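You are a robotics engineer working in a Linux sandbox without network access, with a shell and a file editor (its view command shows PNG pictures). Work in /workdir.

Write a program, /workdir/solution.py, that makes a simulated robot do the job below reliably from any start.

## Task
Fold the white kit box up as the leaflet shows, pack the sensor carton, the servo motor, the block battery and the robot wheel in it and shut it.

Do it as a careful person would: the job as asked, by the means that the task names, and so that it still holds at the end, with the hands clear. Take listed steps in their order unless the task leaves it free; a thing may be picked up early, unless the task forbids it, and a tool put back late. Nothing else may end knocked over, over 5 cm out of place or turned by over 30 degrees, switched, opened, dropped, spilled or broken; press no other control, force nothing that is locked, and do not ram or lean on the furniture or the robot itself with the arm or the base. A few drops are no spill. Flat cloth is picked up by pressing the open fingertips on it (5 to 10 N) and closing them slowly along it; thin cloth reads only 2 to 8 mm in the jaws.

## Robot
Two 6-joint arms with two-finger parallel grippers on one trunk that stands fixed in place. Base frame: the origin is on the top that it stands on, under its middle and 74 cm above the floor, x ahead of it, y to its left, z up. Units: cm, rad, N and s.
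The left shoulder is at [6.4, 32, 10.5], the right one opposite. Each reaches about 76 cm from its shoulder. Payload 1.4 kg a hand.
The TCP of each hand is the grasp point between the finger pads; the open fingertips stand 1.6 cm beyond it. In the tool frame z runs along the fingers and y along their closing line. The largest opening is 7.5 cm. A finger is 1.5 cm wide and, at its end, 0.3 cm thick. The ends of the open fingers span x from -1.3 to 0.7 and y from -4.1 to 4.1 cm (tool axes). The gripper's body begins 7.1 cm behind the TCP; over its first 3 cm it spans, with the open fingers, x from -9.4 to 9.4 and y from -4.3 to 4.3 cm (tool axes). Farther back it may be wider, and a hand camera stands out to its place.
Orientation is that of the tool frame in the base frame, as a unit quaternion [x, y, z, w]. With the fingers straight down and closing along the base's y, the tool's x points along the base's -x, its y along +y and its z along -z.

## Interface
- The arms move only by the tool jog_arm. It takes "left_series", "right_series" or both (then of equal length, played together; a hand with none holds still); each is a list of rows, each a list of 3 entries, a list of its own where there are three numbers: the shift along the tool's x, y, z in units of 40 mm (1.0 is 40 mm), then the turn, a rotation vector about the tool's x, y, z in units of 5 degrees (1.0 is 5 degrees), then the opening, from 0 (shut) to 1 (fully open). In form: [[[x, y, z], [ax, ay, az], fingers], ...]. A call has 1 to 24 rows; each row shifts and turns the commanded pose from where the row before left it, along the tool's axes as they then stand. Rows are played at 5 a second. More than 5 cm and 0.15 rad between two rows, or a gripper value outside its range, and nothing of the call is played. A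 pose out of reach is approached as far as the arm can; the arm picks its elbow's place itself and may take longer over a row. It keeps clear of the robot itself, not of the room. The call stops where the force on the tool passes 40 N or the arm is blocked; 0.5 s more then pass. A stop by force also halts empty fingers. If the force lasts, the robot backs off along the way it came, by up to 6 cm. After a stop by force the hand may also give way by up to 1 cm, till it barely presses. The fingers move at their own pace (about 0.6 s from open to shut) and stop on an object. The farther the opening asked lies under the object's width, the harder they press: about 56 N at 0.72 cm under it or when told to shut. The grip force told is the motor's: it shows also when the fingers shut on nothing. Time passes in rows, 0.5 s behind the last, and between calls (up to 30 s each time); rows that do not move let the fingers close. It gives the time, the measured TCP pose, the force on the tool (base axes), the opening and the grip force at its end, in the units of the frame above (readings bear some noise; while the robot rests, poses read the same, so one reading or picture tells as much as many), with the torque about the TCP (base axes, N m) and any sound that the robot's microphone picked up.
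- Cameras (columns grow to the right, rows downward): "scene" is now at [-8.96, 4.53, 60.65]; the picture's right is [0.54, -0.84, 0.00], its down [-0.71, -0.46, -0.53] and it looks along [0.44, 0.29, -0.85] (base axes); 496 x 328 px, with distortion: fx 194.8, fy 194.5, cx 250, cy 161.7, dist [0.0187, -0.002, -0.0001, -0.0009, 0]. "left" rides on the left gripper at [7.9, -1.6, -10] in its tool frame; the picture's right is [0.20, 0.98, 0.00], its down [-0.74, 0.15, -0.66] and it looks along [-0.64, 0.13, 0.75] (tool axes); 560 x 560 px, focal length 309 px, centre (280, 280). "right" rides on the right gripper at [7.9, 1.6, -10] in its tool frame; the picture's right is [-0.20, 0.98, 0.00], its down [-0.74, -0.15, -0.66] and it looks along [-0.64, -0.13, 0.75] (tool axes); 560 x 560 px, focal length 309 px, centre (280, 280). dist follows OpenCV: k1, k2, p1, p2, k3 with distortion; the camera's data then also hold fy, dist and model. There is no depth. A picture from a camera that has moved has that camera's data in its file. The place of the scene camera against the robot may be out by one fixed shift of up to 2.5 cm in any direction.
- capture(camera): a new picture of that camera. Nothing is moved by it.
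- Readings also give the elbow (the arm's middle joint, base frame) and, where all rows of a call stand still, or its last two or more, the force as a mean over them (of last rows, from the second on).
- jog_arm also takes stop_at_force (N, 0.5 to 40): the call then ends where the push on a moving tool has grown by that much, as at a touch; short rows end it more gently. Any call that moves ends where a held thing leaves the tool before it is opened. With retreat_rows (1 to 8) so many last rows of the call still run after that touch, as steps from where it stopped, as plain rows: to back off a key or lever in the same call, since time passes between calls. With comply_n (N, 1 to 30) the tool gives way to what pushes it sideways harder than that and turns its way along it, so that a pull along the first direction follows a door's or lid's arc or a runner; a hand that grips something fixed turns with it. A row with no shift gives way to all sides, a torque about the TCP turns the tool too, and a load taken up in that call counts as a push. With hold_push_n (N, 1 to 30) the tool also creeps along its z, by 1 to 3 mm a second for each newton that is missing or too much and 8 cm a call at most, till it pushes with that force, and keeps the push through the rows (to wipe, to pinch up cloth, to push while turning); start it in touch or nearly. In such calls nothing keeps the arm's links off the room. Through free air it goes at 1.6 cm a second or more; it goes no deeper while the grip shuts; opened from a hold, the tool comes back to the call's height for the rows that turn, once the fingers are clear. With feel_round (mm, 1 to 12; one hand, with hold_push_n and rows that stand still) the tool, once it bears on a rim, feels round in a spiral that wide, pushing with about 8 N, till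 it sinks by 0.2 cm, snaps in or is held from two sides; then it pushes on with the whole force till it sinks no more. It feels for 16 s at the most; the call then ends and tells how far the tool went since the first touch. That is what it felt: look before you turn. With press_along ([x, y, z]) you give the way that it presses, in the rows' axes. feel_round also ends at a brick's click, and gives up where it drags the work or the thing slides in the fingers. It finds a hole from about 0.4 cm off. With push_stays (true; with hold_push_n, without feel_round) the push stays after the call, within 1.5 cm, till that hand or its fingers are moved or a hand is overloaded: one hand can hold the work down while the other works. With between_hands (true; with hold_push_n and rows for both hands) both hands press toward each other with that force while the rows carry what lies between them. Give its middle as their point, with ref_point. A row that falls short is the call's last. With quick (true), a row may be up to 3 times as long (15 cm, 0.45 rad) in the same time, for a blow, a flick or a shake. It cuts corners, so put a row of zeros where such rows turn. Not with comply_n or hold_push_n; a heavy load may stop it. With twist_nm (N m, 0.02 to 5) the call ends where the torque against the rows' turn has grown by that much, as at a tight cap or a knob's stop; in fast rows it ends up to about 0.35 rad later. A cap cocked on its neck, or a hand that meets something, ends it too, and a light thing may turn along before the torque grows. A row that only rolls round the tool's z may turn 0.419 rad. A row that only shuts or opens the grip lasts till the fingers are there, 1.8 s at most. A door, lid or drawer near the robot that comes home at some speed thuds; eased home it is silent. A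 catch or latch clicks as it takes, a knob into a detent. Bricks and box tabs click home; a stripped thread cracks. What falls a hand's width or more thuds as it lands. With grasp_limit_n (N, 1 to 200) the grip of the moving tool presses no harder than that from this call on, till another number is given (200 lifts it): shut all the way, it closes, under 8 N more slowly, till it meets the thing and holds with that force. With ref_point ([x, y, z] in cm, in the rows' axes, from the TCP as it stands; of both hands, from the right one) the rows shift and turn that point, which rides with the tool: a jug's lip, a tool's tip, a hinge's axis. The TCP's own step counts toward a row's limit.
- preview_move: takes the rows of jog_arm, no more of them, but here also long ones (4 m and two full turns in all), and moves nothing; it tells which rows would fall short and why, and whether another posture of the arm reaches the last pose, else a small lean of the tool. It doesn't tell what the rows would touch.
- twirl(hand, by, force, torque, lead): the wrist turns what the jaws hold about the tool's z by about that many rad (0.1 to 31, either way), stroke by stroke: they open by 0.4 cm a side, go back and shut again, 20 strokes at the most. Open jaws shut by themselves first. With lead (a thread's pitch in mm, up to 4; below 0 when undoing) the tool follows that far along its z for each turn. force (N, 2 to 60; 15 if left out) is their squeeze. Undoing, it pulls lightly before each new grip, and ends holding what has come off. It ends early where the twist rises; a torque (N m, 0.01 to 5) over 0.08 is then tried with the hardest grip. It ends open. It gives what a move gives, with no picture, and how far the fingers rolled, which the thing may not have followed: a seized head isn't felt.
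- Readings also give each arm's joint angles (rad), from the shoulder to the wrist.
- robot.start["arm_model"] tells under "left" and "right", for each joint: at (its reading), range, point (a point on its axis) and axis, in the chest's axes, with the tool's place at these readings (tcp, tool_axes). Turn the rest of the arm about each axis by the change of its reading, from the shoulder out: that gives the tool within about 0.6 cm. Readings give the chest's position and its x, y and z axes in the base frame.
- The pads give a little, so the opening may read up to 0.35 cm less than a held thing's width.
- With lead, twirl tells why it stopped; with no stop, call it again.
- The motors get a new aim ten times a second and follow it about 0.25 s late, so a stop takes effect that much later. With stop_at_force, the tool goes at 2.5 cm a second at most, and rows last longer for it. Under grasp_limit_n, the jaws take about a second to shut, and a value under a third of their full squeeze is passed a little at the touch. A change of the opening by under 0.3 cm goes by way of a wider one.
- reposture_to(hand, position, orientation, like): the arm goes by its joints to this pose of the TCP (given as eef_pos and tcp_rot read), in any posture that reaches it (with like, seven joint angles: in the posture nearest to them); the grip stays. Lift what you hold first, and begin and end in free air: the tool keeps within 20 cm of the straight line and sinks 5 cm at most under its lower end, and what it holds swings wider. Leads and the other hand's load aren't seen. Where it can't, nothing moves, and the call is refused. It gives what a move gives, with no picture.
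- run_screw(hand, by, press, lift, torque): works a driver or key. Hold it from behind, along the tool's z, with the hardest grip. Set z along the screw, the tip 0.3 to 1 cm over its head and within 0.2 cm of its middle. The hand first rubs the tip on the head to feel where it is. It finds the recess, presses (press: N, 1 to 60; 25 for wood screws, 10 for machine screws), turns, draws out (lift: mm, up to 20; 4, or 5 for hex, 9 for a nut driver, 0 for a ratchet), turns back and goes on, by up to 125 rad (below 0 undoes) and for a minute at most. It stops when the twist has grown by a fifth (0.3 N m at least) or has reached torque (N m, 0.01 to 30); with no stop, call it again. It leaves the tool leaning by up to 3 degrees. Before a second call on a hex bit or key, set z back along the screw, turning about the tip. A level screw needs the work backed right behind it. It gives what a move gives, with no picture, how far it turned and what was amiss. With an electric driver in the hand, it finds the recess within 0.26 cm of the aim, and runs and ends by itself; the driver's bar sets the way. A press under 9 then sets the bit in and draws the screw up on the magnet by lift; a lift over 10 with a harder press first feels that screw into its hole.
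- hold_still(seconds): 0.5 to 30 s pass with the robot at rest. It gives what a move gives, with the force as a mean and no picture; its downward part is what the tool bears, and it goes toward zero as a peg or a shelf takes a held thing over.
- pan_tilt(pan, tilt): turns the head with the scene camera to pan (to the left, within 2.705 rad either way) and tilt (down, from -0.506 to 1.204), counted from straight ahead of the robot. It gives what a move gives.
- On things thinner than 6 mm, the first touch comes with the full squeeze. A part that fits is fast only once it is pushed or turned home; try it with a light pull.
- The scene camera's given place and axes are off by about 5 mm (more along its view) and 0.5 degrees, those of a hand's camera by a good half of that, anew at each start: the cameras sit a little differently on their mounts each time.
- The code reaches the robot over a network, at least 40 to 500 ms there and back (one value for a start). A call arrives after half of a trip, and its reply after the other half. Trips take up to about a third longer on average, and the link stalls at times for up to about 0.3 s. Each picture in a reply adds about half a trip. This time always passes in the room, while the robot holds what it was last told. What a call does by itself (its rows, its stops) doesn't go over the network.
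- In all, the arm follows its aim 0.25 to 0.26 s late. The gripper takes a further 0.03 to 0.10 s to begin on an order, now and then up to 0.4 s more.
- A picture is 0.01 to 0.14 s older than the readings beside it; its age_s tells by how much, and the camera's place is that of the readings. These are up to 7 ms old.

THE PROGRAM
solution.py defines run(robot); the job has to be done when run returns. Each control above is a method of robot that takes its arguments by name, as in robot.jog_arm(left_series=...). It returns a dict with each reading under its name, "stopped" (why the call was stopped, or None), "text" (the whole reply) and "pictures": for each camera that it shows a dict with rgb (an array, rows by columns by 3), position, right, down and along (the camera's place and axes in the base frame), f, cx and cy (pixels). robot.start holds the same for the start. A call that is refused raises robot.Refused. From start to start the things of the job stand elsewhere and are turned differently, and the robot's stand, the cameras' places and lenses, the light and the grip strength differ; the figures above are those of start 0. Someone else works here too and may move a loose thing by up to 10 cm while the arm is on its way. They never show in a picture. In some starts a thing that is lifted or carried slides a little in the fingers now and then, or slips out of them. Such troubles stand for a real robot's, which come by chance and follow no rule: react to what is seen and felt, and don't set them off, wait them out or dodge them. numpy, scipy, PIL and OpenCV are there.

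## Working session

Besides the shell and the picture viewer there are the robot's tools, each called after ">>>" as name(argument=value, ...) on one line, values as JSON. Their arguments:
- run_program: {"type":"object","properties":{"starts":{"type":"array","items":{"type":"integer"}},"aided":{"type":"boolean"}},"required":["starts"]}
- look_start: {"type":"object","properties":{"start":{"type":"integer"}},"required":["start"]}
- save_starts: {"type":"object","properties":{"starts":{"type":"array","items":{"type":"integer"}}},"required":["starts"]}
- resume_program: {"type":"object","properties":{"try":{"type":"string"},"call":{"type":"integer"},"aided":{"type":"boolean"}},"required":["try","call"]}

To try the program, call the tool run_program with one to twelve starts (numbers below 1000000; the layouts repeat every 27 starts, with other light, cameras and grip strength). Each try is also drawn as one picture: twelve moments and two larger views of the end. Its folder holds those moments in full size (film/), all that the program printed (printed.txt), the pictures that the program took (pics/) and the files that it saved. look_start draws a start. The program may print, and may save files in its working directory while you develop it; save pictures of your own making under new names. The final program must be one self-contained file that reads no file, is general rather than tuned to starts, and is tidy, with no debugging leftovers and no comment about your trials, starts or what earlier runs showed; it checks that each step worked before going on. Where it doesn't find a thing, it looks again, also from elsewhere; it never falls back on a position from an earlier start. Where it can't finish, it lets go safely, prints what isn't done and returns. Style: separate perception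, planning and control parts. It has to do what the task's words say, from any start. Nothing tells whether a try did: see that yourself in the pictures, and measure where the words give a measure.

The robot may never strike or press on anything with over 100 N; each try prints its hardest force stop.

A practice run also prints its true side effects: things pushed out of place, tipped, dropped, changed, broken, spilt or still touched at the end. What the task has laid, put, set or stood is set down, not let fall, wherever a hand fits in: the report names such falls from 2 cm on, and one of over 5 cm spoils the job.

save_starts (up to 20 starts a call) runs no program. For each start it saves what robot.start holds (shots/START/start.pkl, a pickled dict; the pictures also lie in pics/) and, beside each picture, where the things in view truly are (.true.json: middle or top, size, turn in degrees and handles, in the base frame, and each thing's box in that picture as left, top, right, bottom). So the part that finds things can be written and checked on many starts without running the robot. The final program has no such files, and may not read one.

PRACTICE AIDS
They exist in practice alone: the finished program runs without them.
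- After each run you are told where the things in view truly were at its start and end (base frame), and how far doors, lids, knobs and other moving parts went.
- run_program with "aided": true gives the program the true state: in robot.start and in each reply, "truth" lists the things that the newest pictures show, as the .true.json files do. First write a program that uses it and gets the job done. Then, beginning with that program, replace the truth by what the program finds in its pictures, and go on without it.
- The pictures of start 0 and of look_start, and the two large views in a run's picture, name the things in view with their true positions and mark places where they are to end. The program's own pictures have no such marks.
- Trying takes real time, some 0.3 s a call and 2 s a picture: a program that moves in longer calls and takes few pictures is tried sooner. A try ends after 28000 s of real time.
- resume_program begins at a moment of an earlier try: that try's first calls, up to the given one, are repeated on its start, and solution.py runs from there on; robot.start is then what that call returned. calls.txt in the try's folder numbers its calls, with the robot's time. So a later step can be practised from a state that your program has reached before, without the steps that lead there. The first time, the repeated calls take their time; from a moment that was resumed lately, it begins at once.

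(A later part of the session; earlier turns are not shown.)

```bash
cd /workdir; cat src/e_job.py src/d_control.py
```

```text
# ======================================================================================================
# The job
# ======================================================================================================

class Failed(Exception):
    pass


PARKED = np.array([-0.1, -0.1, 1.6, 1.2, 1.57, 0])


class Job:
    def __init__(self, robot):
        self.robot, self.estimate = robot, Estimate()
        self.arms, self.room = Arms(robot, self.estimate), Room(self.estimate)
        self.planner = Planner(self.estimate, self.room)
        self.holding = {}

    @property
    def angles(self):
        return self.estimate.angles

    def note(self, tag, hand=None):
        pass

    # --- looking ---

    def balls(self, hand):
        return arm_balls(hand, self.arms.joints(hand), self.arms.width(hand))

    def look(self, hand):
        view, q = View(self.robot.capture(camera=hand)['pictures'][hand]), self.arms.joints(hand)
        self.estimate.correct(view, hand, q)
        hide_own_hand(view, *self.arms.pose(hand), self.arms.width(hand))
        view.hide_balls(*self.balls(OTHER[hand]))
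        self.view = view
        return self.estimate.fit_box(view, hand, q)

    def survey(self, hand, hinges=()):
        """Looks at the box from where these hinges, and its place, show best."""
        q = self.planner.viewpoint(hand, hinges, self.arms.goal[hand], self.balls(OTHER[hand]))
        if q is not None:
            self.go_to(hand, q, 0.0)
        return self.look(hand)

    # --- moving ---

    def on_box(self, stops):
        return [stop.seen_from(self.estimate.origin, self.estimate.heading) for stop in stops]

    def here(self, hand):
        p, R = self.estimate.true_pose(hand, self.arms.goal[hand])
        heading = self.estimate.heading
        return Stop((p - self.estimate.origin) @ heading, heading.T @ R, self.arms.opening[hand], np.zeros(3))

    def follow(self, hand, stops, grip_limit=None):
        self.arms.follow({hand: self.on_box(stops)}, grip_limit)

    def glide(self, hand, stops, step=1.5):
        self.follow(hand, through([self.here(hand)] + stops, step))

    def go_to(self, hand, q, opening):
        self.let_go(hand)
        for _ in range(2):
            way = self.room.route(hand, self.arms.goal[hand], q, max(opening, self.arms.width(hand)), self.balls(OTHER[hand]))
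            if way is not None:
                return self.arms.travel(hand, way, opening)
            if OTHER[hand] in self.holding or q is PARKED:
                break
            self.park(OTHER[hand])
        raise Blocked(f'no free way for the {hand} arm')

    def fly(self, hand, stop):
        stop, = self.on_box([stop])
        self.go_to(hand, self.estimate.joints_for(hand, stop.tcp, stop.axes), stop.opening)

    def park(self, hand):
        if np.abs(PARKED - self.arms.goal[hand]).max() > 0.01:
            self.go_to(hand, PARKED, self.arms.opening[hand])

    def hold(self, hand, stop):
        now = self.holding.get(hand)
        if now is None or not np.allclose(now.tcp, stop.tcp) or not np.allclose(now.axes, stop.axes):
            self.let_go(OTHER[hand])
            self.park(OTHER[hand])
            self.fly(hand, way_into(stop)[0])
            self.follow(hand, through([self.here(hand)] + way_into(stop)[1:], 1.5))
        elif not np.allclose(now.force, stop.force):
            self.follow(hand, between(now, stop))
        self.holding[hand] = stop

    def let_go(self, hand):
        stop = self.holding.pop(hand, None)
        if stop is not None:
            self.follow(hand, through(way_into(stop)[::-1], 2))

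    def begin(self, task):
        """Picks a hand and an option for a task, sets the other hand, and brings the first one to the card."""
        worth, choice = self.planner.choose(task)
        if choice is None:
            raise Failed('the hands do not reach it')
        hand, option, hold = choice
        self.choice = worth, hand, option
        if hold is None:
            self.let_go(hand)
            self.park(OTHER[hand])
        else:
            self.hold(OTHER[hand], hold)
        approach, *legs = task.legs(*option)
        self.fly(hand, approach[0])
        self.look(hand)
        self.glide(hand, approach)
        self.arms.settle(hand)
        self.note('ready', hand)
        return hand, legs

    def end(self, hand, leave, expected):
        self.follow(hand, leave, 200)
        self.estimate.box_may_have_moved(0.3, 0.01)
        for name, (angle, spread) in expected.items():
            self.estimate.expect(name, angle, spread)
        self.survey(hand, expected)
        self.note('left', hand)

    def slide(self, way):
        """Slides the box along a way, or along as much of it as one grip allows."""
        for count in np.unique(np.linspace(len(way), 1, 7).astype(int))[::-1]:
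            task = Slide(self.angles, way[:count])
            if self.planner.choose(task)[0] > -0.3:
                break
        hand, (grip, carry, leave) = self.begin(task)
        self.follow(hand, grip, 40)
        self.note('gripped', hand)
        self.follow(hand, carry)
        self.follow(hand, leave, 200)
        self.estimate.x[36:] += self.estimate.heading @ task.poses[-1]
        self.estimate.box_may_have_moved(0.6, 0.04)
        self.estimate.expect(self.choice[2][0], 88, 4)
        self.survey(hand)
        self.note('slid', hand)

    def square(self, name):
        hand, (grip, _, leave) = self.begin(Slide(self.angles, np.zeros((1, 3)), [name]))
        self.follow(hand, grip * 3, 40)
        self.note('gripped', hand)
        self.end(hand, leave, {name: (89, 4)})

    def make_room(self, tasks):
        """Slides the box to where the first of these tasks, and as many as can be of the next ones, can be done."""
        if self.planner.worth_at(self.estimate.x[36:], tasks[:1]):
            return
        moves, best = Moves(self.estimate, self.room), (0, None)
        for tried, node in enumerate(itertools.islice(moves.promising(tasks), 60)):
            worths = self.planner.worth_at(moves.poses[node], tasks)
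            merit = len(worths) + min(worths, default=0) / 2
            best = max(best, (merit, node), key=lambda pair: pair[0])
            if best[0] > len(tasks) + 0.25 - tried / 15 and best[1] is not None:
                break
        goal = best[1]
        self.note('goal %s %.1f %d' % (goal and moves.poses[goal] * [1, 1, 57.3], best[0], tried))
        if goal is None:
            raise Failed('there is no place on the table where the hands reach it')
        for _ in range(6):
            self.slide(moves.way_to(goal))
            moves = Moves(self.estimate, self.room)
            if moves.apart(moves.now, moves.poses[goal]) < 1.5:
                return

    # --- folding ---

    def lift_edge(self, name):
        task = EdgeLift(self.angles, name)
        hand, (down, touch, lift, leave) = self.begin(task)
        self.follow(hand, down)
        self.follow(hand, touch, 20)
        self.note('touch', hand)
        self.follow(hand, lift)
        self.note('lifted', hand)
        self.end(hand, leave, {hinge: (13 / len(task.hinges), 8) for hinge in task.hinges})

    def overbend(self, name, end, hold_on, seconds):
        hand, (arc, leave) = self.begin(Overbend(self.angles, name, end, hold_on))
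        self.follow(hand, arc)
        self.note('bent', hand)
        if seconds:
            self.arms.wait(seconds)
            self.note('held', hand)
        self.end(hand, leave, {name: (0.58 * end, 12)})

    def fold_ear(self, name, end=162):
        hand, (arc, leave) = self.begin(EarFold(self.angles, name, end))
        self.follow(hand, arc)
        self.note('bent', hand)
        self.end(hand, leave, {name: (0.52 * end, 12), ('side', name[1]): (self.angles['side', name[1]], 6)})

    def roll_front(self):
        hand, (arc, shut, press, leave) = self.begin(FrontRoll(self.angles))
        self.follow(hand, arc)
        self.note('bent', hand)
        self.follow(hand, shut, 40)
        self.note('shut', hand)
        self.follow(hand, press[:4])
        self.note('pressed', hand)
        self.follow(hand, press[4:])
        self.end(hand, leave, {name: (90, 3) for name in ('front wall', 'wall top', 'inner wall')})

    def lift_lid(self):
        hand, (grip, lift, leave) = self.begin(LidLift(self.angles))
        self.follow(hand, grip, 15)
        self.follow(hand, lift)
        self.note('bent', hand)
        self.end(hand, leave, {'back wall': (17, 8), 'lid': (1, 5)})

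    def raise_back(self):
        hand, (arc, leave) = self.begin(LidSwing(self.angles))
        self.follow(hand, arc)
        self.note('bent', hand)
        self.arms.wait(5)
        self.end(hand, leave, {'back wall': (45, 10), 'lid': (3, 8)})

    def shut_lid(self):
        hand, (arc, lower, press, leave) = self.begin(LidShut(self.angles))
        self.follow(hand, arc)
        self.note('bent', hand)
        self.let_go(OTHER[hand])
        self.park(OTHER[hand])
        self.note('alone', hand)
        self.follow(hand, lower)
        self.note('lowered', hand)
        self.follow(hand, press)
        self.note('pressed', hand)
        self.end(hand, leave, {'back wall': (90, 3), 'lid': (88, 8)})


# ======================================================================================================
# Control
# ======================================================================================================

class Blocked(Exception):
    pass


class Arms:
    """Drives both arms to true poses, making up for the give and the friction of their joints."""

    def __init__(self, robot, estimate):
        self.robot, self.estimate, self.reading, self.sounds = robot, estimate, robot.start, []
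        self.aim = {hand: self.joints(hand) for hand in HANDS}
        self.goal = dict(self.aim)
        self.lead = {hand: np.zeros(6) for hand in HANDS}
        self.opening = {hand: min(self.width(hand), FULL_OPENING) for hand in HANDS}
        self.grip_limit = {hand: 200 for hand in HANDS}

    def read_pose(self, hand):
        return np.array(self.reading[hand + '_eef_pos']), Rotation.from_quat(self.reading[hand + '_tcp_rot']).as_matrix()

    def joints(self, hand):
        return inverse(hand, *self.read_pose(hand))[0]

    def width(self, hand):
        return float(self.reading[hand + '_gripper_width'])

    def pose(self, hand):
        return self.estimate.true_pose(hand, self.joints(hand))

    def push(self, hand, at):
        """The force that the hand exerts at a place, give or take the joints' friction."""
        J = jacobian(hand, self.joints(hand), at)[:3] / 100
        weights = 1 / (JOINT_LAG * JOINT_STIFFNESS)
        torques = (self.aim[hand] - self.joints(hand)) * JOINT_STIFFNESS
        return np.linalg.lstsq(J.T * weights[:, None], torques * weights, rcond=None)[0]

    def aims_for(self, hand, stops):
        aims = []
        for stop in stops:
            q = self.estimate.joints_for(hand, stop.tcp, stop.axes)
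            self.lead[hand] = np.clip(self.lead[hand] + 3 * (q - self.goal[hand]), -JOINT_LAG, JOINT_LAG)
            self.goal[hand] = q
            load = jacobian(hand, q, stop.place)[:3].T @ stop.force / 100
            aims.append((q + self.lead[hand] + load / JOINT_STIFFNESS, stop.opening))
        return aims

    def follow(self, paths, grip_limit=None):
        """Plays a path of stops, five a second, for one hand or for both together."""
        self.play({hand: self.aims_for(hand, stops) for hand, stops in paths.items()}, grip_limit)

    def travel(self, hand, waypoints, opening):
        """Goes through free air by way of these joint angles."""
        self.lead[hand] = np.clip(3 * (waypoints[-1] - ([self.goal[hand]] + waypoints)[-2]), -JOINT_LAG, JOINT_LAG)
        self.goal[hand] = waypoints[-1]
        self.play({hand: [(q, opening) for q in waypoints[:-1] + [waypoints[-1] + self.lead[hand]]]})

    def settle(self, hand, tolerance=0.12):
        """Works off what the joints' friction has left between the hand and its last stop."""
        for _ in range(3):
            error = self.goal[hand] - self.joints(hand)
            each = jacobian(hand, self.goal[hand], forward(hand, self.goal[hand])[0])[:3] * error
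            if np.linalg.norm(each.sum(1)) < tolerance:
                return
            pulling = self.aim[hand] - self.joints(hand)
            lead = np.where(pulling * error > 0, np.clip(pulling, -1.5 * JOINT_LAG, 1.5 * JOINT_LAG), 0)
            lead = np.sign(error) * np.maximum(abs(lead), JOINT_LAG)
            self.lead[hand] = np.where(np.linalg.norm(each, axis=0) > tolerance / 3, lead, self.aim[hand] - self.goal[hand])
            self.play({hand: [(self.goal[hand] + self.lead[hand], self.opening[hand])]})

    def rows_for(self, hand, aims):
        poses = [forward(hand, q) for q in [self.aim[hand]] + [q for q, _ in aims]]
        return [[((b - a) @ R / 4).tolist(), (to_rotvec(R.T @ S) / np.radians(5)).tolist(), float(np.clip(opening / FULL_OPENING, 0, 1))]
                for (a, R), (b, S), (_, opening) in zip(poses, poses[1:], aims)]

    def play(self, aims, grip_limit=None):
        count = max(map(len, aims.values()))
        last, fine = dict(self.aim), {hand: [] for hand in aims}
        for i in range(count):
            step = {hand: path[min(i, len(path) - 1)] for hand, path in aims.items()}
            n = max(rows_needed(hand, last[hand], q) for hand, (q, _) in step.items())
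            for hand, (q, opening) in step.items():
                fine[hand] += [(last[hand] + (q - last[hand]) * (k + 1) / n, opening) for k in range(n)]
                last[hand] = q
        for i in range(0, max(map(len, fine.values())), 24):
            part = {hand: path[i:i + 24] for hand, path in fine.items()}
            options = {hand + '_series': self.rows_for(hand, path) for hand, path in part.items()}
            if grip_limit is not None:
                options['grasp_limit_n'] = grip_limit
            self.reading = self.robot.jog_arm(**options)
            self.sounds += [str(value) for key, value in self.reading.items() if 'sound' in key]
            trouble = None
            for hand, path in part.items():
                self.aim[hand], self.opening[hand] = path[-1]
                short = [key for key in self.reading if key.startswith(hand) and 'out of reach' in key]
                if self.reading['stopped'] or short:
                    self.aim[hand] = self.goal[hand] = self.joints(hand)
                    trouble = self.reading['stopped'] or short[0]
            if trouble:
                raise Blocked(trouble)

    def wait(self, seconds):
        self.reading = self.robot.hold_still(seconds=seconds)


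def rows_needed(hand, a, b):
    for n in itertools.count(1):
        p, R = forward(hand, np.linspace(a, b, n + 1))
        cosines = (np.einsum('nij,nij->n', R[1:], R[:-1]) - 1) / 2
        if np.linalg.norm(np.diff(p, axis=0), axis=1).max() < 4.5 and cosines.min() > np.cos(0.145):
            return n
```

```bash
cd /workdir; cat dev/harness.py; sed -n 1,75p src/c_plan.py
```

```text
# ---------------------------------------------------------------- development harness
import pickle, time
np.set_printoptions(precision=2, suppress=True, linewidth=170)
RESUME = None
SHORT = {'bottom': 'b', 'front wall': 'FW', 'wall top': 'WT', 'inner wall': 'IW', 'back wall': 'BW', 'lid': 'LID', 'flap': 'FL'}
TRUE = {'front wall': 'front wall', 'wall top': 'wall top', 'inner wall': 'inner wall', 'back wall': 'back wall', 'lid': 'lid', 'flap': 'lid flap'}
for s_, n_ in ((1, 'right'), (-1, 'left')):
    for k_, t_, a_ in (('side', 'side', 'S'), ('front ear', 'front ear', 'fe'), ('back ear', 'back ear', 'be'), ('wing', 'lid wing', 'W')):
        TRUE[k_, s_] = n_ + ' ' + t_; SHORT[k_, s_] = a_ + '+-'[s_ < 0]

class Rec:
    def __init__(self, robot):
        self.r = robot; self.start = robot.start; self.Refused = robot.Refused; self.log = [('start', {}, dict(robot.start))]; self.states = {}
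    def __getattr__(self, n):
        def f(**k):
            out = getattr(self.r, n)(**k); self.log.append((n, k, dict(out)))
            for key in out:
                if 'out of reach' in key or 'sound' in key: print('  !', key, out[key])
            return out
        return f

class Dev(Job):
    CHEAT = True; CONTACTS = 0; VIEW = (20, 25, (0, 0, 3), 44); SHOW = ()
    def __init__(self, robot, sim=None):
        Job.__init__(self, robot); self.sim = sim; self.E = self.estimate; self.mem = {}; self.ims = []; self.shown = {}; self.seen = {}; self.choice = None
        if RESUME:
            st = pickle.loads(bytes.fromhex(RESUME)); vars(self.E).update(st['E']); vars(self.arms).update(st['arms']); self.mem = st['mem']
            self.holding = {h: Stop(**v) for h, v in st.get('holding', {}).items()}
        if 'solids' in self.mem: pass
        elif not sim or hasattr(sim, 'truth'):
            self.mem['solids'] = {}
            for n, t in (sim.truth if sim else self.things()).items():
                if n in ('kit tray', 'kit box leaflet'):
                    a, b = t['size'][:2]; R = turn(Z, np.radians(t['yaw'])); c = np.array([*t['centre'][:2], 0])
                    self.mem['solids'][n] = [c + R @ [i * a / 2, j * b / 2 * (1 if z == 0 or n == 'kit tray' else .1), z] for i in (1, -1) for j in (1, -1) for z in (0, 2.4 if n == 'kit tray' else 26.5)]
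        self.room.solids = {n: Solid(c) for n, c in self.mem.get('solids', {}).items()}
        self.room.walls = np.array([[0, -1, 45.]]); self.room.table_edges = np.array([[-1, 0, 47.]])
        if RESUME: pass
        elif sim: self.look('left')
        else:
            b = self.things()['white kit box']; self.E.place_box([*b['centre'][:2], np.radians(b['yaw'] - 90)], .5, .02)
    def mark(self, name):
        if self.sim: return
        self.robot.states[name] = (len(self.robot.log) - 1, pickle.dumps(dict(E={k: v for k, v in vars(self.E).items() if k != 'last_fit'}, mem=self.mem,
            holding={h: vars(s) for h, s in self.holding.items()}, arms={k: v for k, v in vars(self.arms).items() if k not in ('robot', 'estimate', 'reading')})))
    def things(self): return {t['name'].replace('white kit box ', ''): t for t in self.robot.log[-1][2].get('truth', [])}
    def true_angles(self):
        if self.sim: A = self.sim.angles(); return {k: A[v] for k, v in TRUE.items()}
        T = self.things(); self.seen.update({k: T[v]['now'] for k, v in TRUE.items() if v in T}); return self.seen
    def look(self, hand):
        if self.sim:
            o, B = self.sim.true_box(); self.E.place_box([*o[:2], np.arctan2(B[1, 0], B[0, 0])], .1, .01); self.E.angles.update(self.true_angles())
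            self.E.angle_spread = {k: 0.7 for k in HINGES}; return True
        before = {k: v for k, v in vars(self.E).items() if k != 'last_fit'}; before = pickle.dumps(before)
        ok = Job.look(self, hand); f = self.E.last_fit; T = self.true_angles()
        self.robot.states.setdefault('looks', []).append((len(self.robot.log) - 1, hand, before, dict(T)))
        off = ' '.join('%s%.0f~%.0f(%.0f)' % (SHORT[k], self.angles[k], self.E.angle_spread[k], a) for k, a in T.items() if abs(a - self.angles[k]) > 2.5)
        if off or not ok: print('  look', hand[0], ok, f and (int(f['matched'].sum()), len(f['matched'])), off)
        if self.CHEAT: self.E.angles.update(T)
        return ok
    STEP = 0
    def follow(self, hand, stops, grip_limit=None):
        if not self.STEP or len(stops) < 14 or grip_limit: return Job.follow(self, hand, stops, grip_limit)
        for i in range(0, len(stops), self.STEP): Job.follow(self, hand, stops[i:i + self.STEP]); self.note('step', hand)
    def tip(self, hand, finger=0):
        p, R = self.arms.pose(hand); return (p + R @ fingertip(finger, self.arms.width(hand)) - self.E.origin) @ self.E.heading
    def note(self, tag, hand=None):
        out = '%-7s t%.0f ' % (tag, self.arms.reading['time'])
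        if tag == 'ready' and self.choice:
            out += '[%.1f %s %s] ' % (self.choice[0], self.choice[1][0], ' '.join(str(np.round(o, 1)[:2] if isinstance(o, np.ndarray) else SHORT.get(o, o)) for o in self.choice[2]))
            for h, s in self.holding.items(): out += 'hold %s lean %.0f ' % (s.place[:2], np.degrees(np.arccos(-s.axes[2, 2])))
        elif hand:
            t = self.tip(hand); out += '%s F%s w%.2f ' % (t.round(1), (self.arms.push(hand, self.E.origin + self.E.heading @ t) @ self.E.heading).round(0), self.arms.width(hand))
        if tag in ('touch', 'lifted'): out += '%s %s g%.0f ' % (self.tip(hand, 1).round(1), self.tip(hand, -1).round(1), self.arms.reading[hand + '_gripper_force'])
        A = dict(self.true_angles()); out += ' '.join('%s%.0f' % (SHORT[k] + '=', a) for k, a in A.items() if abs(a - self.shown.get(k, 0)) > 1.4)
        self.shown.update({k: a for k, a in A.items() if abs(a - self.shown.get(k, 0)) > 1.4})
        if self.sim:
            o, B = self.sim.true_box(); m = (o - self.E.origin) @ self.E.heading; a = np.degrees(to_rotvec(B @ self.E.heading.T))
            if np.abs(m).max() > .15 or np.abs(a).max() > 1: out += ' box %s %s' % (m.round(1), a.round(0))
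            if self.sim.hits: out += ' HITS %s' % self.sim.hits; self.sim.hits = {}
            if self.CONTACTS: out += ' | ' + ', '.join('%s/%s %.0f' % (a, b, f) for (a, b), f in self.sim.contacts().items() if f > self.CONTACTS and 'table' not in a + b and 'bottom' not in a + b).replace('right', 'r').replace('left', 'l').replace('finger', 'f')
            if tag in self.SHOW: self.ims.append(self.sim.render(*self.VIEW, label=tag))
        elif 'white kit box' in self.things():
            b = self.things()['white kit box']; b = (b['centre'], b['yaw'], b['tilt'])
            if b != self.shown.get('box'): out += ' box %s %s t%s' % b; self.shown['box'] = b
        print(out)
    def calibrate(self, hand, count=6):
        rng = np.random.default_rng(1); q = rng.uniform([-1.4, -.6, .9, -.3, .6, -1.9], [1.5, 1., 2.5, 1.45, 2.5, 1.9], (300000, 6)); p, R = forward(hand, q)
        eye = p + R @ CAMERA_PLACE[hand]; t = np.einsum('nij,ni->nj', R @ CAMERA_AXES[hand], self.E.origin - eye)
        ok = (p[:, 2] > 6) & (p[:, 2] < 14) & (R[:, 2, 2] < -.6) & (p[:, 0] > 8) & (p[:, 0] < 38) & (t[:, 2] > 5) & (abs(t[:, 0] / t[:, 2]) < .3) & (abs(t[:, 1] / t[:, 2] + .4) < .2) & (np.linalg.norm(t, axis=1) < 32)
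        q, eye = q[ok][:400], eye[ok][:400]; ok = self.room.clearance(hand, q, 7.5, self.balls(OTHER[hand]), []) > 2.9; q, eye = q[ok][:150], eye[ok][:150]; H = [self.E.observation(hand, a, b) for a, b in zip(q, eye)]; P = self.E.covariance; N = np.diag(self.E.PICTURE_SPREAD ** 2) * 2
        T = np.vstack([self.E.observation(hand, a, forward(hand, a)[0])[:3] for a in q]); T = T.T @ T; chosen = []
        for _ in range(count):
            after = [P - P @ h.T @ np.linalg.solve(h @ P @ h.T + N, h @ P) for h in H]; i = int(np.argmin([(T * a).sum() for a in after])); P = after[i]; chosen.append(q[i])
        greys = []
        for a in sorted(chosen, key=lambda a: a[5]):
            self.go_to(hand, a, 7.5); self.look(hand); greys.append(self.view.rgb.mean(2).astype(np.float32))
        v = View(self.robot.log[-1][2]['pictures'][hand]); e = camera_seat_error(np.percentile(greys, 70, axis=0).astype(np.float32), v, *self.arms.read_pose(hand)); print('seat', e)
        if e is not None: self.E.camera_seat[hand] = e

def run(robot):
    rec = Rec(robot)
    try: main(Dev(rec))
    finally:
        pickle.dump(rec.log, open('log.pkl', 'wb')); pickle.dump(rec.states, open('states.pkl', 'wb'))

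def why(d, task, top=3):
    out = []; P = d.planner; panels = raised_panels([task.still])
    for cost, option, stops in task.paths:
        tcp, axes, opening, force = (np.array([getattr(s, k) for s in stops]) for k in ('tcp', 'axes', 'opening', 'force'))
        for hand in HANDS:
            q, m = P.reach(hand, tcp, axes, force); c, r = arm_balls(hand, q, opening); k = BLADE_BALLS
            g = [m, d.room.fixed_clearance(c[0, :, k:], r[k:]), body_clearance(hand, c, r).min(0), d.room.box_clearance(c[0, :, task.touching:], r[task.touching:], panels)]
            out.append((round(min(x.min() for x in g), 1), hand, option, [(round(float(x.min()), 1), int(x.argmin())) for x in g], len(stops), q[0, m.argmin()]))
    for o in sorted(out, key=lambda o: -o[0])[:top]: print(*o)


# ======================================================================================================
# Planning
# ======================================================================================================

class Stop:
    """One stop of a hand's path: a point of the tool, its place, the tool's axes and the opening.

    With a force, the arm is aimed so far beyond the place that the point presses with that force.
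    """

    def __init__(self, place, axes, opening, point=None, force=(0, 0, 0)):
        self.place, self.axes, self.opening = np.array(place, float), axes, opening
        self.point = fingertip(0, 0) if point is None else point
        self.force = np.array(force, float)

    @property
    def tcp(self):
        return self.place - self.axes @ self.point

    def but(self, **changes):
        return Stop(**{**vars(self), **changes})

    def shifted(self, by):
        return self.but(place=self.place + by)

    def backed(self, by):
        return self.but(place=self.place - by * self.axes[:, 2], force=np.zeros(3))

    def seen_from(self, origin, heading):
        return self.but(place=origin + heading @ self.place, axes=heading @ self.axes, force=heading @ self.force)


def between(a, b, step=1.0, twist=0.1):
    """Stops along the straight way from a to b, without a."""
    start, w = a.tcp + a.axes @ b.point, to_rotvec(b.axes @ a.axes.T)
    n = int(np.ceil(max(np.linalg.norm(b.place - start) / step, np.linalg.norm(w) / twist,
                        abs(b.opening - a.opening) / 2.5, np.linalg.norm(b.force - a.force) / 5, 1)))
    return [Stop(start + t * (b.place - start), from_rotvec(t * w) @ a.axes, a.opening + t * (b.opening - a.opening),
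                 b.point, a.force + t * (b.force - a.force)) for t in np.arange(1, n + 1) / n]


def through(stops, step=1.0, twist=0.1):
    return [stop for a, b in zip(stops, stops[1:]) for stop in between(a, b, step, twist)]


# Balls that fill a finger (from its inner face), the hand and its camera: x, y, z, radius.
FINGER_BALLS = np.array([(0.1, 0.1, 1.1, 0.5), (0, 0.2, -0.7, 0.6), (-1.8, 0.2, -0.8, 0.6),
                         (-0.2, 0.5, -2.8, 0.9), (-2.4, 0.5, -2.8, 0.9), (-4.6, 0.5, -3.1, 0.9)] +
                        [(x, 1.3, -5.7, 1.5) for x in (-8.1, -5.6, -3.1, -0.6)])
HAND_BALLS = np.array([(x, y, -8.4, 2.0) for x in (-7.5, -4.4, -1.2) for y in (-2.8, 2.8)] +
                      [(-4.4, 0, -11.6, 3.8), (-4.4, 0, -16.6, 3.8), (0.5, 0, -12, 2), (4.2, 0.8, -12, 1.8), (8.3, 1.6, -10.7, 2.4)])
TIP_BALLS, BLADE_BALLS = 6, 12
MAST_RADIUS = 4.2


def arm_balls(hand, q, opening):
    """Centres and radii of balls that fill an arm; the fingertips come first."""
    points, axes, p, R = arm_chain(hand, q)
    fingers = np.repeat(FINGER_BALLS, 2, 0)
    balls = np.vstack([fingers, HAND_BALLS * [1, -SIDE[hand], 1, 1]])
    local = np.broadcast_to(balls[:, :3], (*np.shape(opening), len(balls), 3)).copy()
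    local[..., :len(fingers), 1] = (fingers[:, 1] + np.asarray(opening)[..., None] / 2) * np.resize([1, -1], len(fingers))
    links = [points[4] + 7.2 * SIDE[hand] * axes[4], (points[3] + points[4]) / 2]
    links += [points[3] + t * (points[2] - points[3]) for t in np.linspace(0, 1, 6)]
    links += [points[2] + t * (points[1] - points[2]) for t in np.linspace(0.2, 1, 5)]
    centres = np.concatenate([p[..., None, :] + local @ np.swapaxes(R, -1, -2), np.stack(links, -2)], -2)
    return centres, np.r_[balls[:, 3], 3.8, 4.4, 4.4, [3.8] * 10]


class Solid:
    """A convex body, given by its faces."""

    def __init__(self, corners):
```

```bash
cd /workdir; python3 - <<'E'
import json
t=json.load(open('shots/6/pics/000_scene.true.json'))
for x in (t if isinstance(t,list) else t.get('things',t)):
    print(json.dumps(x)[:420])
E
tail -40 runs/036_start6/printed.txt | cut -c1-170; cat tools/resume.py
```

```text
{"name": "white kit box", "centre": [25.6, -11.7, 0.2], "size": [16.3, 13.3, 0.3], "yaw": 101.0, "tilt": 0, "foot_top_z": [0.0, 0.3], "box": [284, 153, 344, 192]}
{"name": "sensor carton", "centre": [29.9, 18.9, 1.3], "size": [5.4, 3.6, 1.8], "yaw": -109.0, "tilt": 0, "foot_top_z": [0.4, 2.2], "box": [209, 133, 230, 151]}
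{"name": "white kit box inside", "top": [25.5, -11.7, 0.3], "size": [13.6, 9.6], "yaw": 101.0}
{"name": "servo motor", "centre": [21.8, 22.3, 1.4], "size": [5.4, 4.1, 2.0], "yaw": -118.0, "tilt": 0, "foot_top_z": [0.4, 2.4], "box": [192, 154, 210, 171]}
{"name": "block battery", "centre": [25.2, 30.4, 1.3], "size": [4.6, 2.6, 1.7], "yaw": -107.0, "tilt": 0, "foot_top_z": [0.4, 2.1], "box": [172, 141, 189, 155]}
{"name": "robot wheel", "centre": [33.1, 27.1, 1.3], "size": [4.8, 4.8, 1.8], "yaw": -113.0, "tilt": 0, "foot_top_z": [0.4, 2.2], "box": [191, 124, 206, 137]}
{"name": "white kit box left front ear", "centre": [36.8, -20.2, 0.2], "handles": [[38.8, -18.8, 0.2]], "moves": "turns", "axis": [0.2, -0.98, 0.0], "pivot": [33.9, -20.8, 0.2], "now": -0.0, "shut_open": [90.0, 0.0], "box": [332, 138, 349, 154]}
{"name": "kit tray", "centre": [27.5, 24.6, 0.6], "size": [20.0, 19.0, 1.2], "yaw": -113.0, "tilt": 0, "foot_top_z": [0.0, 1.2], "box": [158, 114, 241, 184]}
{"name": "white kit box left side", "centre": [27.7, -22.0, 0.2], "moves": "turns", "axis": [-0.98, -0.2, 0.0], "pivot": [27.3, -19.7, 0.2], "now": -0.0, "shut_open": [90.0, 0.0], "box": [335, 154, 359, 191]}
{"name": "white kit box front wall", "centre": [34.5, -9.9, 0.2], "moves": "turns", "axis": [0.2, -0.98, 0.0], "pivot": [32.2, -10.4, 0.2], "now": -0.0, "shut_open": [90.0, 0.0], "box": [282, 141, 335, 153]}
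{"name": "white kit box wall top", "centre": [37.1, -9.4, 0.2], "moves": "turns", "axis": [0.2, -0.98, 0.0], "pivot": [36.8, -9.4, 0.2], "now": -0.0, "shut_open": [90.0, 0.0], "box": [283, 139, 331, 141]}
{"name": "white kit box inner wall", "centre": [39.7, -8.9, 0.2], "handles": [[41.2, -8.6, 0.2]], "moves": "turns", "axis": [0.2, -0.98, 0.0], "pivot": [37.4, -9.3, 0.2], "now": 0.0, "shut_open": [90.0, 0.0], "box": [283, 128, 331, 139]}
{"name": "white kit box left back ear", "centre": [18.9, -23.8, 0.2], "handles": [[16.8, -23.2, 0.2]], "moves": "turns", "axis": [-0.2, 0.98, 0.0], "pivot": [21.5, -23.3, 0.2], "now": 0.0, "shut_open": [90.0, 0.0], "box": [344, 190, 362, 209]}
{"name": "white kit box back wall", "centre": [16.8, -13.5, 0.2], "moves": "turns", "axis": [-0.2, 0.98, 0.0], "pivot": [19.1, -13.0, 0.2], "now": -0.0, "shut_open": [90.0, 0.0], "box": [287, 191, 347, 208]}
{"name": "white kit box right front ear", "centre": [32.6, 0.4, 0.2], "handles": [[34.9, 0.5, 0.2]], "moves": "turns", "axis": [0.2, -0.98, 0.0], "pivot": [29.7, -0.1, 0.2], "now": -0.0, "shut_open": [90.0, 0.0], "box": [269, 138, 283, 154]}
{"name": "white kit box left lid wing", "centre": [10.1, -24.5, 0.2], "handles": [[9.3, -26.0, 0.2]], "moves": "turns", "axis": [-0.98, -0.2, 0.0], "pivot": [10.0, -22.7, 0.2], "now": 0.0, "shut_open": [90.0, 0.0], "box": [346, 209, 368, 251]}
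Traceback (most recent call last):
  File "solution.py", line 1738, in run
    try: main(Dev(rec))
         ~~~~^^^^^^^^^^
  File "solution.py", line 1809, in main
    for g in GROUPS[:5] if d.sim else GROUPS: group(d,g)
                                              ~~~~~^^^^^
  File "solution.py", line 1790, in group
    d.make_room(T); do(d,steps.pop(0))
                    ~~^^^^^^^^^^^^^^^^
  File "solution.py", line 1777, in do
    try: once(d,k,n)
         ~~~~^^^^^^^
  File "solution.py", line 1767, in once
    if k=='roll': d.STEP=5; d.roll_front()
                            ~~~~~~~~~~~~^^
  File "solution.py", line 1598, in roll_front
    hand, (arc, shut, press, leave) = self.begin(FrontRoll(self.angles))
                                      ~~~~~~~~~~^^^^^^^^^^^^^^^^^^^^^^^^
  File "solution.py", line 1500, in begin
    worth, choice = self.planner.choose(task)
                    ~~~~~~~~~~~~~~~~~~~^^^^^^
  File "solution.py", line 1183, in choose
    ways = self.ways(task, hands)
  File "solution.py", line 1130, in ways
    paths = task.paths
            ^^^^^^^^^^
  File "solution.py", line 860, in paths
    return [(cost, option, [stop for leg in self.legs(*option) for stop in leg[:-1:3] + leg[-1:]]) for cost, option in self.options]
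                                            ~~~~~~~~~^^^^^^^^^
  File "solution.py", line 1001, in legs
    shut = Stop([HALF_LENGTH - 0.36, *over[-1].place[1:]], axes(0), 0.0)
                                      ~~~~^^^^
IndexError: list index out of range
# usage: resume.py RUNDIR MARK -> patches solution.py with the state at that mark
import sys,pickle,glob
d=glob.glob(f'/workdir/runs/{sys.argv[1]}*')[0]; k,st=pickle.load(open(d+'/states.pkl','rb'))[sys.argv[2]]
total=len(open(d+'/calls.txt').read().strip().split('\n')); n=len(pickle.load(open(d+'/log.pkl','rb')))-1
s=open('/workdir/solution.py').read().replace('RESUME = None','RESUME = %r'%st.hex(),1)
open('/workdir/solution.py','w').write(s); print('try',d.split('/')[-1],'call',total-n+k)
```

```bash
cd /workdir; grep -n -A22 '== roll' runs/036_start6/printed.txt | grep -v '^[0-9]*-  look' | head -40 | cut -c1-170; ls start0/pics; ls shots/6/pics; ls runs/036_start6/pics | tail -5; ls mim
```

```text
80:== roll 
81-ready   t563 [1.7 l -1 2 28 0] hold [-4.  0.] lean 30  box [26.1, -5.9, 0.1] 169.0 t0
82-step    t564 [13.9  3.   3.6] F[-2.  0.  1.] w0.00 FW=10 WT=9 IW=44
83-step    t566 [11.5  3.   5.7] F[-3.  1.  0.] w0.00 FW=29 WT=11 IW=50
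84-step    t568 [8.7 3.1 7.1] F[-4.  1. -3.] w0.00 FW=56 IW=47 S-=84 fe-=83
85-step    t569 [5.3 3.1 7.6] F[-3.  0. -3.] w0.00 FW=87 WT=6 IW=36 fe-=89
86-step    t571 [5.1 3.  6. ] F[-1.  0. -4.] w4.32 FW=90 WT=11 IW=53 fe-=91
87-step    t572 [5.2 3.2 2.8] F[-1.  0. -6.] w4.42 FW=87 IW=104 fe-=89
88-step    t574 [5.2 3.4 1.6] F[ 1.  0. -6.] w3.86 FW=90 WT=18 IW=117 box [26.1, -5.8, 0.1] 169.0 t0
89-step    t576 [5.8 3.3 0.7] F[ 1. -0.  4.] w2.51 WT=29 IW=127 S+=86 S-=86 box [26.2, -5.8, 0.1] 169.0 t0
90-bent    t576 [5.8 3.3 0.7] F[ 1. -0.  4.] w2.51 
91-shut    t577 [6.5 3.1 0.8] F[ 1. -1.  4.] w1.15 WT=50 IW=124
92-pressed t579 [6.6 3.2 0.4] F[  1.  -1. -14.] w0.82 WT=58 IW=122
94-left    t584 [-0.4  4.9 15.2] F[ 1. -0.  2.] w0.01 FW=52 IW=70 S+=84 fe-=84 box [26.2, -5.8, 0.1] 168.0 t0
95-Traceback (most recent call last):
96-  File "<frozen runpy>", line 203, in _run_module_as_main
97-  File "<frozen runpy>", line 88, in _run_code
100-  File "solution.py", line 1738, in run
101-    try: main(Dev(rec))
102-         ~~~~^^^^^^^^^^
000_left.json
000_left.png
000_right.json
000_right.png
000_scene.json
000_scene.png
000_left.json
000_left.png
000_left.true.json
000_right.json
000_right.png
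000_right.true.json
000_scene.json
000_scene.png
000_scene.true.json
284_left.png
289_left.json
289_left.png
308_left.json
308_left.png
go.py
sim.py
```

```bash
cd /workdir; tail -22 runs/036_start6/calls.txt | cut -c1-120; sed -n 75,186p src/c_plan.py | head -5; grep -n "def \|^class " src/c_zplanner.py src/c_plan.py src/b_track.py | cut -c1-150
```

```text
247 553.2 s jog_arm
248 555.8 s jog_arm
249 558.0 s jog_arm
250 558.1 s capture
251 560.5 s jog_arm
252 561.2 s jog_arm
253 562.0 s jog_arm
254 562.8 s jog_arm
255 564.4 s jog_arm
256 565.9 s jog_arm
257 567.5 s jog_arm
258 569.1 s jog_arm
259 570.7 s jog_arm
260 572.3 s jog_arm
261 574.5 s jog_arm
262 576.2 s jog_arm
263 577.4 s jog_arm
264 578.8 s jog_arm
265 580.2 s jog_arm
266 581.8 s jog_arm
267 584.2 s jog_arm
268 584.3 s capture
    def __init__(self, corners):
        self.faces = np.unique(ConvexHull(corners).equations.round(4), axis=0)

    def distance(self, points):
        return functools.reduce(np.maximum, (points @ face[:3] + face[3] for face in self.faces))
src/c_zplanner.py:3:class Planner:
src/c_zplanner.py:8:    def __init__(self, estimate, room):
src/c_zplanner.py:11:    def reach(self, hand, tcp, axes, force):
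src/c_zplanner.py:23:    def space(self, hand, q, opening, panels, skip):
src/c_zplanner.py:30:    def ways(self, task, hands):
src/c_zplanner.py:46:    def holds(self, hand, task):
src/c_zplanner.py:60:    def with_holder(self, ways, task):
src/c_zplanner.py:81:    def choose(self, task, hands=HANDS):
src/c_zplanner.py:90:    def outlooks(self, hand, focus, distances, other, count=3000):
src/c_zplanner.py:102:    def viewpoint(self, hand, hinges, now, other):
src/c_zplanner.py:117:    def worth_at(self, pose, tasks):
src/c_zplanner.py:132:class Moves:
src/c_zplanner.py:138:    def __init__(self, estimate, room):
src/c_zplanner.py:160:    def apart(a, b):
src/c_zplanner.py:163:    def placed(self, points):
src/c_zplanner.py:166:    def promising(self, tasks):
src/c_zplanner.py:179:    def way_to(self, goal):
src/c_plan.py:7:class Stop:
src/c_plan.py:13:    def __init__(self, place, axes, opening, point=None, force=(0, 0, 0)):
src/c_plan.py:19:    def tcp(self):
src/c_plan.py:22:    def but(self, **changes):
src/c_plan.py:25:    def shifted(self, by):
src/c_plan.py:28:    def backed(self, by):
src/c_plan.py:31:    def seen_from(self, origin, heading):
src/c_plan.py:35:def between(a, b, step=1.0, twist=0.1):
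src/c_plan.py:44:def through(stops, step=1.0, twist=0.1):
src/c_plan.py:58:def arm_balls(hand, q, opening):
src/c_plan.py:72:class Solid:
src/c_plan.py:75:    def __init__(self, corners):
src/c_plan.py:78:    def distance(self, points):
src/c_plan.py:82:def raised_panels(states, names=tuple(PANELS)):
src/c_plan.py:94:def card_clearance(centres, radii, panels, enough=3.0):
src/c_plan.py:108:def body_clearance(hand, centres, radii):
src/c_plan.py:117:def mutual_clearance(a, b):
src/c_plan.py:122:class Room:
src/c_plan.py:125:    def __init__(self, estimate):
src/c_plan.py:128:    def table_margin(self, points):
src/c_plan.py:131:    def card_room(self, points):
src/c_plan.py:137:    def fixed_clearance(self, centres, radii):
src/c_plan.py:142:    def box_clearance(self, centres, radii, panels):
src/c_plan.py:145:    def clearance(self, hand, q, opening, other, panels):
src/c_plan.py:150:    def route(self, hand, start, goal, opening, other, margin=2.0):
src/c_plan.py:156:        def free(a, b):
src/b_track.py:7:class View:
src/b_track.py:10:    def __init__(self, picture):
src/b_track.py:21:    def planned(cls, hand, p, R):
src/b_track.py:26:    def pixels(self, local):
src/b_track.py:32:    def project(self, points):
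src/b_track.py:35:    def hide(self, points):
src/b_track.py:42:    def hide_balls(self, centres, radii):
src/b_track.py:49:    def sees(self, pixels):
src/b_track.py:55:def sample(image, pixels):
src/b_track.py:59:def edge_samples(spacing=0.35):
src/b_track.py:73:def covered(points, eye, placed):
src/b_track.py:88:class Edges:
src/b_track.py:91:    def __init__(self, view, eye, axes, angles):
src/b_track.py:112:    def shift(self, motion):
src/b_track.py:116:    def shifts(self, eye, hinges):
src/b_track.py:127:def carried_by(name):
src/b_track.py:134:class EdgeFit:
src/b_track.py:137:    def __init__(self, view, eye, axes, angles, hinges, covariance):
src/b_track.py:144:    def state(self, x):
src/b_track.py:148:    def edges(self, x):
src/b_track.py:153:    def search(self, x, covariance, blur, count, keep):
src/b_track.py:174:    def refine(self, x, reaches):
src/b_track.py:197:    def solve(self):
src/b_track.py:213:class Estimate:
src/b_track.py:223:    def __init__(self):
src/b_track.py:231:    def origin(self):
src/b_track.py:235:    def heading(self):
src/b_track.py:238:    def place_box(self, pose, shift, twist):
src/b_track.py:243:    def box_may_have_moved(self, shift, twist):
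src/b_track.py:246:    def expect(self, name, angle, spread):
src/b_track.py:250:    def sensitivity(hand, q, at):
src/b_track.py:256:    def true_pose(self, hand, q):
src/b_track.py:264:    def joints_for(self, hand, p, R):
src/b_track.py:272:    def correct(self, view, hand, q):
src/b_track.py:278:    def observation(self, hand, q, position):
src/b_track.py:285:    def prior(self, view, hand, q):
src/b_track.py:293:    def doubt_after(self, view, hand, q, wanted):
src/b_track.py:302:    def fit_box(self, view, hand, q):
src/b_track.py:319:def hide_own_hand(view, p, R, opening):
src/b_track.py:331:def fingertip_pixel(grey, near):
src/b_track.py:344:def camera_seat_error(grey, view, p, R):
```

```bash
cd /workdir; cat src/c_zplanner.py
```

```text
class Planner:
    """Chooses the hand and the way to do a fold, and where the other hand holds the box down meanwhile."""

    ENOUGH, LEAST, MOST_LAG = 1.5, 0.3, 12.0

    def __init__(self, estimate, room):
        self.estimate, self.room, self.rng = estimate, room, np.random.default_rng(0)

    def reach(self, hand, tcp, axes, force):
        """For tool poses in the box frame: the joints' true angles, their aims under the load, and their margin."""
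        heading = self.estimate.heading
        tcp, axes = self.estimate.origin + tcp @ heading.T, heading @ axes
        (q, margin), read = inverse(hand, tcp, axes), self.estimate.joints_for(hand, tcp, axes)
        points, joint_axes, _, _ = arm_chain(hand, q)
        torques = np.stack([(np.cross(a, tcp - c) * (force @ heading.T)).sum(-1) for c, a in zip(points, joint_axes)], -1)
        give = torques / 100 / JOINT_STIFFNESS
        slack = np.min([read - JOINT_MIN, JOINT_MAX - read, read + give - JOINT_MIN, JOINT_MAX - read - give], (0, -1))
        lag = np.linalg.norm(forward(hand, q + give)[0] - tcp, axis=-1)
        return np.stack([q, read + give]), np.min([10 * margin + 0.5, 10 * slack, self.MOST_LAG - lag], 0)

    def space(self, hand, q, opening, panels, skip):
        """The room that the arm has at these angles and aims, and the balls that it then fills."""
        centres, radii = arm_balls(hand, q, opening)
        return np.min([self.room.fixed_clearance(centres[0, :, BLADE_BALLS:], radii[BLADE_BALLS:]),
                       body_clearance(hand, centres, radii).min(0),
                       self.room.box_clearance(centres[0, :, skip:], radii[skip:], panels)], 0), centres, radii

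    def ways(self, task, hands):
        """The ways in which a hand can follow one of a task's paths, best first: worth, hand, option, balls."""
        paths = task.paths
        stops, ends = [stop for *_, path in paths for stop in path], np.cumsum([len(path) for *_, path in paths])
        tcp, axes, opening, force = (np.array([getattr(stop, key) for stop in stops]) for key in ('tcp', 'axes', 'opening', 'force'))
        panels, found = raised_panels([task.still]), []
        for hand in hands:
            q, margin = self.reach(hand, tcp, axes, force)
            for (cost, option, _), a, b in zip(paths, np.r_[0, ends], ends):
                if margin[a:b].min() > self.LEAST:
                    gaps, centres, radii = self.space(hand, q[:, a:b], opening[a:b], panels, task.touching)
                    safety = min(margin[a:b].min(), gaps.min(), self.ENOUGH)
                    if safety > self.LEAST:
                        found.append((safety - cost, hand, option, (np.vstack(centres[:, ::2]), radii)))
        return sorted(found, key=lambda way: -way[0])

    def holds(self, hand, task):
        """All ways for a hand to hold the box down for a task, best first: worth, places, axes, points and balls."""
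        places, axes, points, cost = (np.concatenate(parts) for parts in zip(*map(hold_options, task.hold_on)))
        tcp, on_wall = places - np.einsum('nij,nj->ni', axes, points), task.hold_on[0] in WALLS
        q, margin = self.reach(hand, tcp, axes, -task.hold_force * Z)
        margin = np.minimum(margin, self.reach(hand, tcp + (1.5 if on_wall else 6) * Z, axes, 0 * Z)[1])
        ok = np.flatnonzero((margin > self.LEAST) & (self.room.table_margin(self.estimate.origin + places @ self.estimate.heading.T) > 2.5))
        gaps, centres, radii = self.space(hand, q[:, ok], 0.0, raised_panels(task.states, LID_PARTS if on_wall else PANELS), 0)
        safety = np.min([margin[ok], gaps, centres[0, :, TIP_BALLS:BLADE_BALLS, 2].min(1) - 0.7], 0)
        worth = np.minimum(safety, self.ENOUGH) - cost[ok] - 0.03 * np.linalg.norm(places[ok] - task.near, axis=1)
        order = [i for i in np.argsort(-worth) if safety[i] > self.LEAST]
        balls = np.concatenate(centres[:, order, BLADE_BALLS:-4], 1), np.tile(radii[BLADE_BALLS:-4], 2)
        return worth[order], places[ok][order], axes[ok][order], points[ok][order], balls

    def with_holder(self, ways, task):
        """The best of these ways together with a place for the other hand."""
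        best, holds = (-np.inf, None), {}
        for worth, hand, option, (centres, radii) in ways:
            if OTHER[hand] not in holds:
                holds[OTHER[hand]] = self.holds(OTHER[hand], task)
            value, places, axes, points, (held, sizes) = holds[OTHER[hand]]
            swept = centres[:, BLADE_BALLS:-4].reshape(-1, 3), np.tile(radii[BLADE_BALLS:-4], len(centres))
            hopeful = np.flatnonzero(worth + value > best[0] + 0.05)
            thick, heavy = swept[1] > 3, sizes > 3
            coarse = mutual_clearance((held[hopeful][:, heavy], sizes[heavy]), (swept[0][thick][::3], swept[1][thick][::3]))
            for chunk in np.array_split(hopeful[coarse > 1.3], max(1, (coarse > 1.3).sum() // 30)):
                if not len(chunk) or worth + value[chunk[0]] < best[0] + 0.05:
                    break
                gap = mutual_clearance((held[chunk], sizes), swept) - 1.3
                total = np.where(gap > 0, worth + value[chunk] + np.minimum(gap / 1.5 - self.ENOUGH, 0), -np.inf)
                i = chunk[total.argmax()]
                if total.max() > best[0]:
                    best = total.max(), (hand, option, Stop(places[i], axes[i], 0.0, points[i], -task.hold_force * Z))
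        return best

    def choose(self, task, hands=HANDS):
        """The worth of the best way to do a task, and that way: hand, option and the other hand's hold."""
        if any(self.room.table_margin(self.estimate.origin + self.estimate.heading @ point) < 1.5 for point in task.backed):
            return -np.inf, None
        ways = self.ways(task, hands)
        if task.hold_on:
            return self.with_holder(ways, task)
        return (ways[0][0], (*ways[0][1:3], None)) if ways else (-np.inf, None)

    def outlooks(self, hand, focus, distances, other, count=3000):
        """Random free postures in which a hand's camera has this point in view above the fingers."""
        rng = np.random.default_rng(self.rng.integers(1 << 30))
        R = turn(Z, rng.uniform(0, 2 * np.pi, count)) @ turn(Y, rng.uniform(0, 1, count) + np.pi) @ turn(Z, rng.uniform(0, 2 * np.pi, count))
        ray = unit(np.c_[rng.uniform(-0.45, 0.45, count), rng.uniform(-0.55, -0.3, count), np.ones(count)]) @ CAMERA_AXES[hand].T
        p = focus - np.einsum('nij,nj->ni', R, CAMERA_PLACE[hand] + rng.uniform(*distances, (count, 1)) * ray)
        q = self.estimate.joints_for(hand, p, R)
        steep = np.einsum('nj,nj->n', R[:, 2], ray) < -0.65
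        ok = np.flatnonzero((inverse(hand, p, R)[1] > 0.05) & (np.minimum(q - JOINT_MIN, JOINT_MAX - q).min(1) > 0.1) & steep)
        ok = ok[self.room.clearance(hand, q[ok], 4.0, other, raised_panels([self.estimate.angles])) > 2.5]
        return q[ok], p[ok], R[ok]

    def viewpoint(self, hand, hinges, now, other):
        """A posture, not far from the present one, from which the box and these hinges show well."""
        placed, estimate = fold(self.estimate.angles), self.estimate
        focus = np.mean([PANELS[name].outline.mean(0) @ placed[name][0][:, :2].T + placed[name][1] for name in hinges] or [-3 * X], 0)
        q, p, R = self.outlooks(hand, estimate.origin + estimate.heading @ (0.75 * focus), (22, 30), other)
        effort = np.linalg.norm((q - now) * [1.5, 1.5, 1.2, 1, 1, 0.5], axis=1)
        costs = {}
        for i in np.argsort(effort)[:120:4]:
            view = View.planned(hand, p[i], R[i])
            hide_own_hand(view, p[i], R[i], 0.0)
            view.hide_balls(*other)
            doubt, points = estimate.doubt_after(view, hand, q[i], hinges)
            costs[i] = doubt + 300 / (points + 1) + effort[i] / 4
        return q[min(costs, key=costs.get)] if costs else None

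    def worth_at(self, pose, tasks):
        """How well each of these tasks goes with the box at this pose, up to the first that does not go."""
        estimate = copy.copy(self.estimate)
        estimate.x = np.r_[estimate.x[:36], pose]
        planner, worths = copy.copy(self), []
        planner.estimate, planner.room = estimate, copy.copy(self.room)
        planner.room.estimate = estimate
        for task in tasks:
            worth = planner.choose(task)[0] - self.ENOUGH * bool(task.hold_on)
            if worth < task.least_worth:
                break
            worths.append(worth)
        return worths


class Moves:
    """The poses on the table to which the box can be slid from where it is, and the ways there."""

    AXES = np.arange(12, 39, 2), np.arange(-34, 35, 2), np.radians(np.arange(0, 360, 10))
    SWEET_SPOT = np.array([26, 0])

    def __init__(self, estimate, room):
        self.room, self.now, self.poses = room, estimate.x[36:].copy(), np.stack(np.meshgrid(*self.AXES, indexing='ij'), -1).reshape(-1, 3)
        placed = fold(estimate.angles)
        rim = np.vstack([np.linspace(panel.outline, np.roll(panel.outline, 1, 0), 4)[1:].reshape(-1, 2) @ placed[name][0][:, :2].T + placed[name][1]
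                         for name, panel in PANELS.items()])
        rim = rim[np.unique((rim / [2, 2, 6]).round(), axis=0, return_index=True)[1]]
        things, feet = (gaps.min(-1) for gaps in room.card_room(self.placed(rim)))
        self.footing = room.table_margin(self.placed(PANELS['bottom'].outline @ np.eye(2, 3))).min(-1)
        self.free = (things > 2) & (feet > 0.5) & (self.footing > 1)
        toll = 1 + 15 * np.maximum(2 - things, 0) + 2 * np.maximum(1.5 - feet, 0) + 2 * np.maximum(-1 - self.footing, 0)
        toll += np.maximum(np.hypot(self.poses[:, 0] - 24, self.poses[:, 1] / 2.2) - 9, 0) / 2
        index = np.arange(len(self.poses)).reshape([len(axis) for axis in self.AXES])
        links = []
        for step in itertools.product((-1, 0, 1), repeat=3):
            a, b = index.ravel(), np.roll(index, step, (0, 1, 2)).ravel()
            length = self.apart(self.poses[a], self.poses[b])
            links.append(np.c_[length * (toll[a] + toll[b]) / 2, a, b][length < 5])
        cost, a, b = np.vstack(links).T
        self.cost, self.before = dijkstra(coo_matrix((cost, (a.astype(int), b.astype(int)))), return_predecessors=True,
                                          indices=self.apart(self.poses, self.now).argmin())

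    @staticmethod
    def apart(a, b):
        return np.hypot(np.linalg.norm((a - b)[..., :2], axis=-1), 24 * np.sin((a - b)[..., 2] / 2))

    def placed(self, points):
        return points @ np.swapaxes(turn(Z, self.poses[:, 2]), 1, 2) + (self.poses * [1, 1, 0])[:, None]

    def promising(self, tasks):
        """Well spread poses, those first that bring the work between the arms at the least effort."""
        work = self.placed(np.mean([task.near for task in tasks], 0)[None])[:, 0, :2]
        facing = turn(Z, self.poses[:, 2]) @ np.mean([task.facing for task in tasks], 0)
        cost = np.linalg.norm((work - self.SWEET_SPOT) / [4, 8], axis=1) - 2 * facing[:, 0] + self.cost / 60
        backed = [point for task in tasks for point in task.backed]
        cost[~self.free | (self.room.table_margin(self.placed(np.array([0 * X] + backed))).min(1) < 2.5)] = np.inf
        while np.isfinite(cost.min()):
            best = cost.argmin()
            yield best
            distance = self.apart(self.poses, self.poses[best])
            cost += np.where(distance < 3, np.inf, 1.5 * np.exp(-(distance / 7) ** 2))

    def way_to(self, goal):
        """The poses on the way to a goal, in the box's present frame."""
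        nodes = [goal]
        while self.before[nodes[-1]] >= 0:
            nodes.append(self.before[nodes[-1]])
        way = np.vstack([self.now, self.poses[nodes[-2::-1] or [goal]]]) - self.now
        way[:, 2] = np.unwrap(way[:, 2])
        way[1:-1] = (way[:-2] + way[1:-1] + way[2:]) / 3
        return way[1:] @ turn(Z, self.now[2])
```

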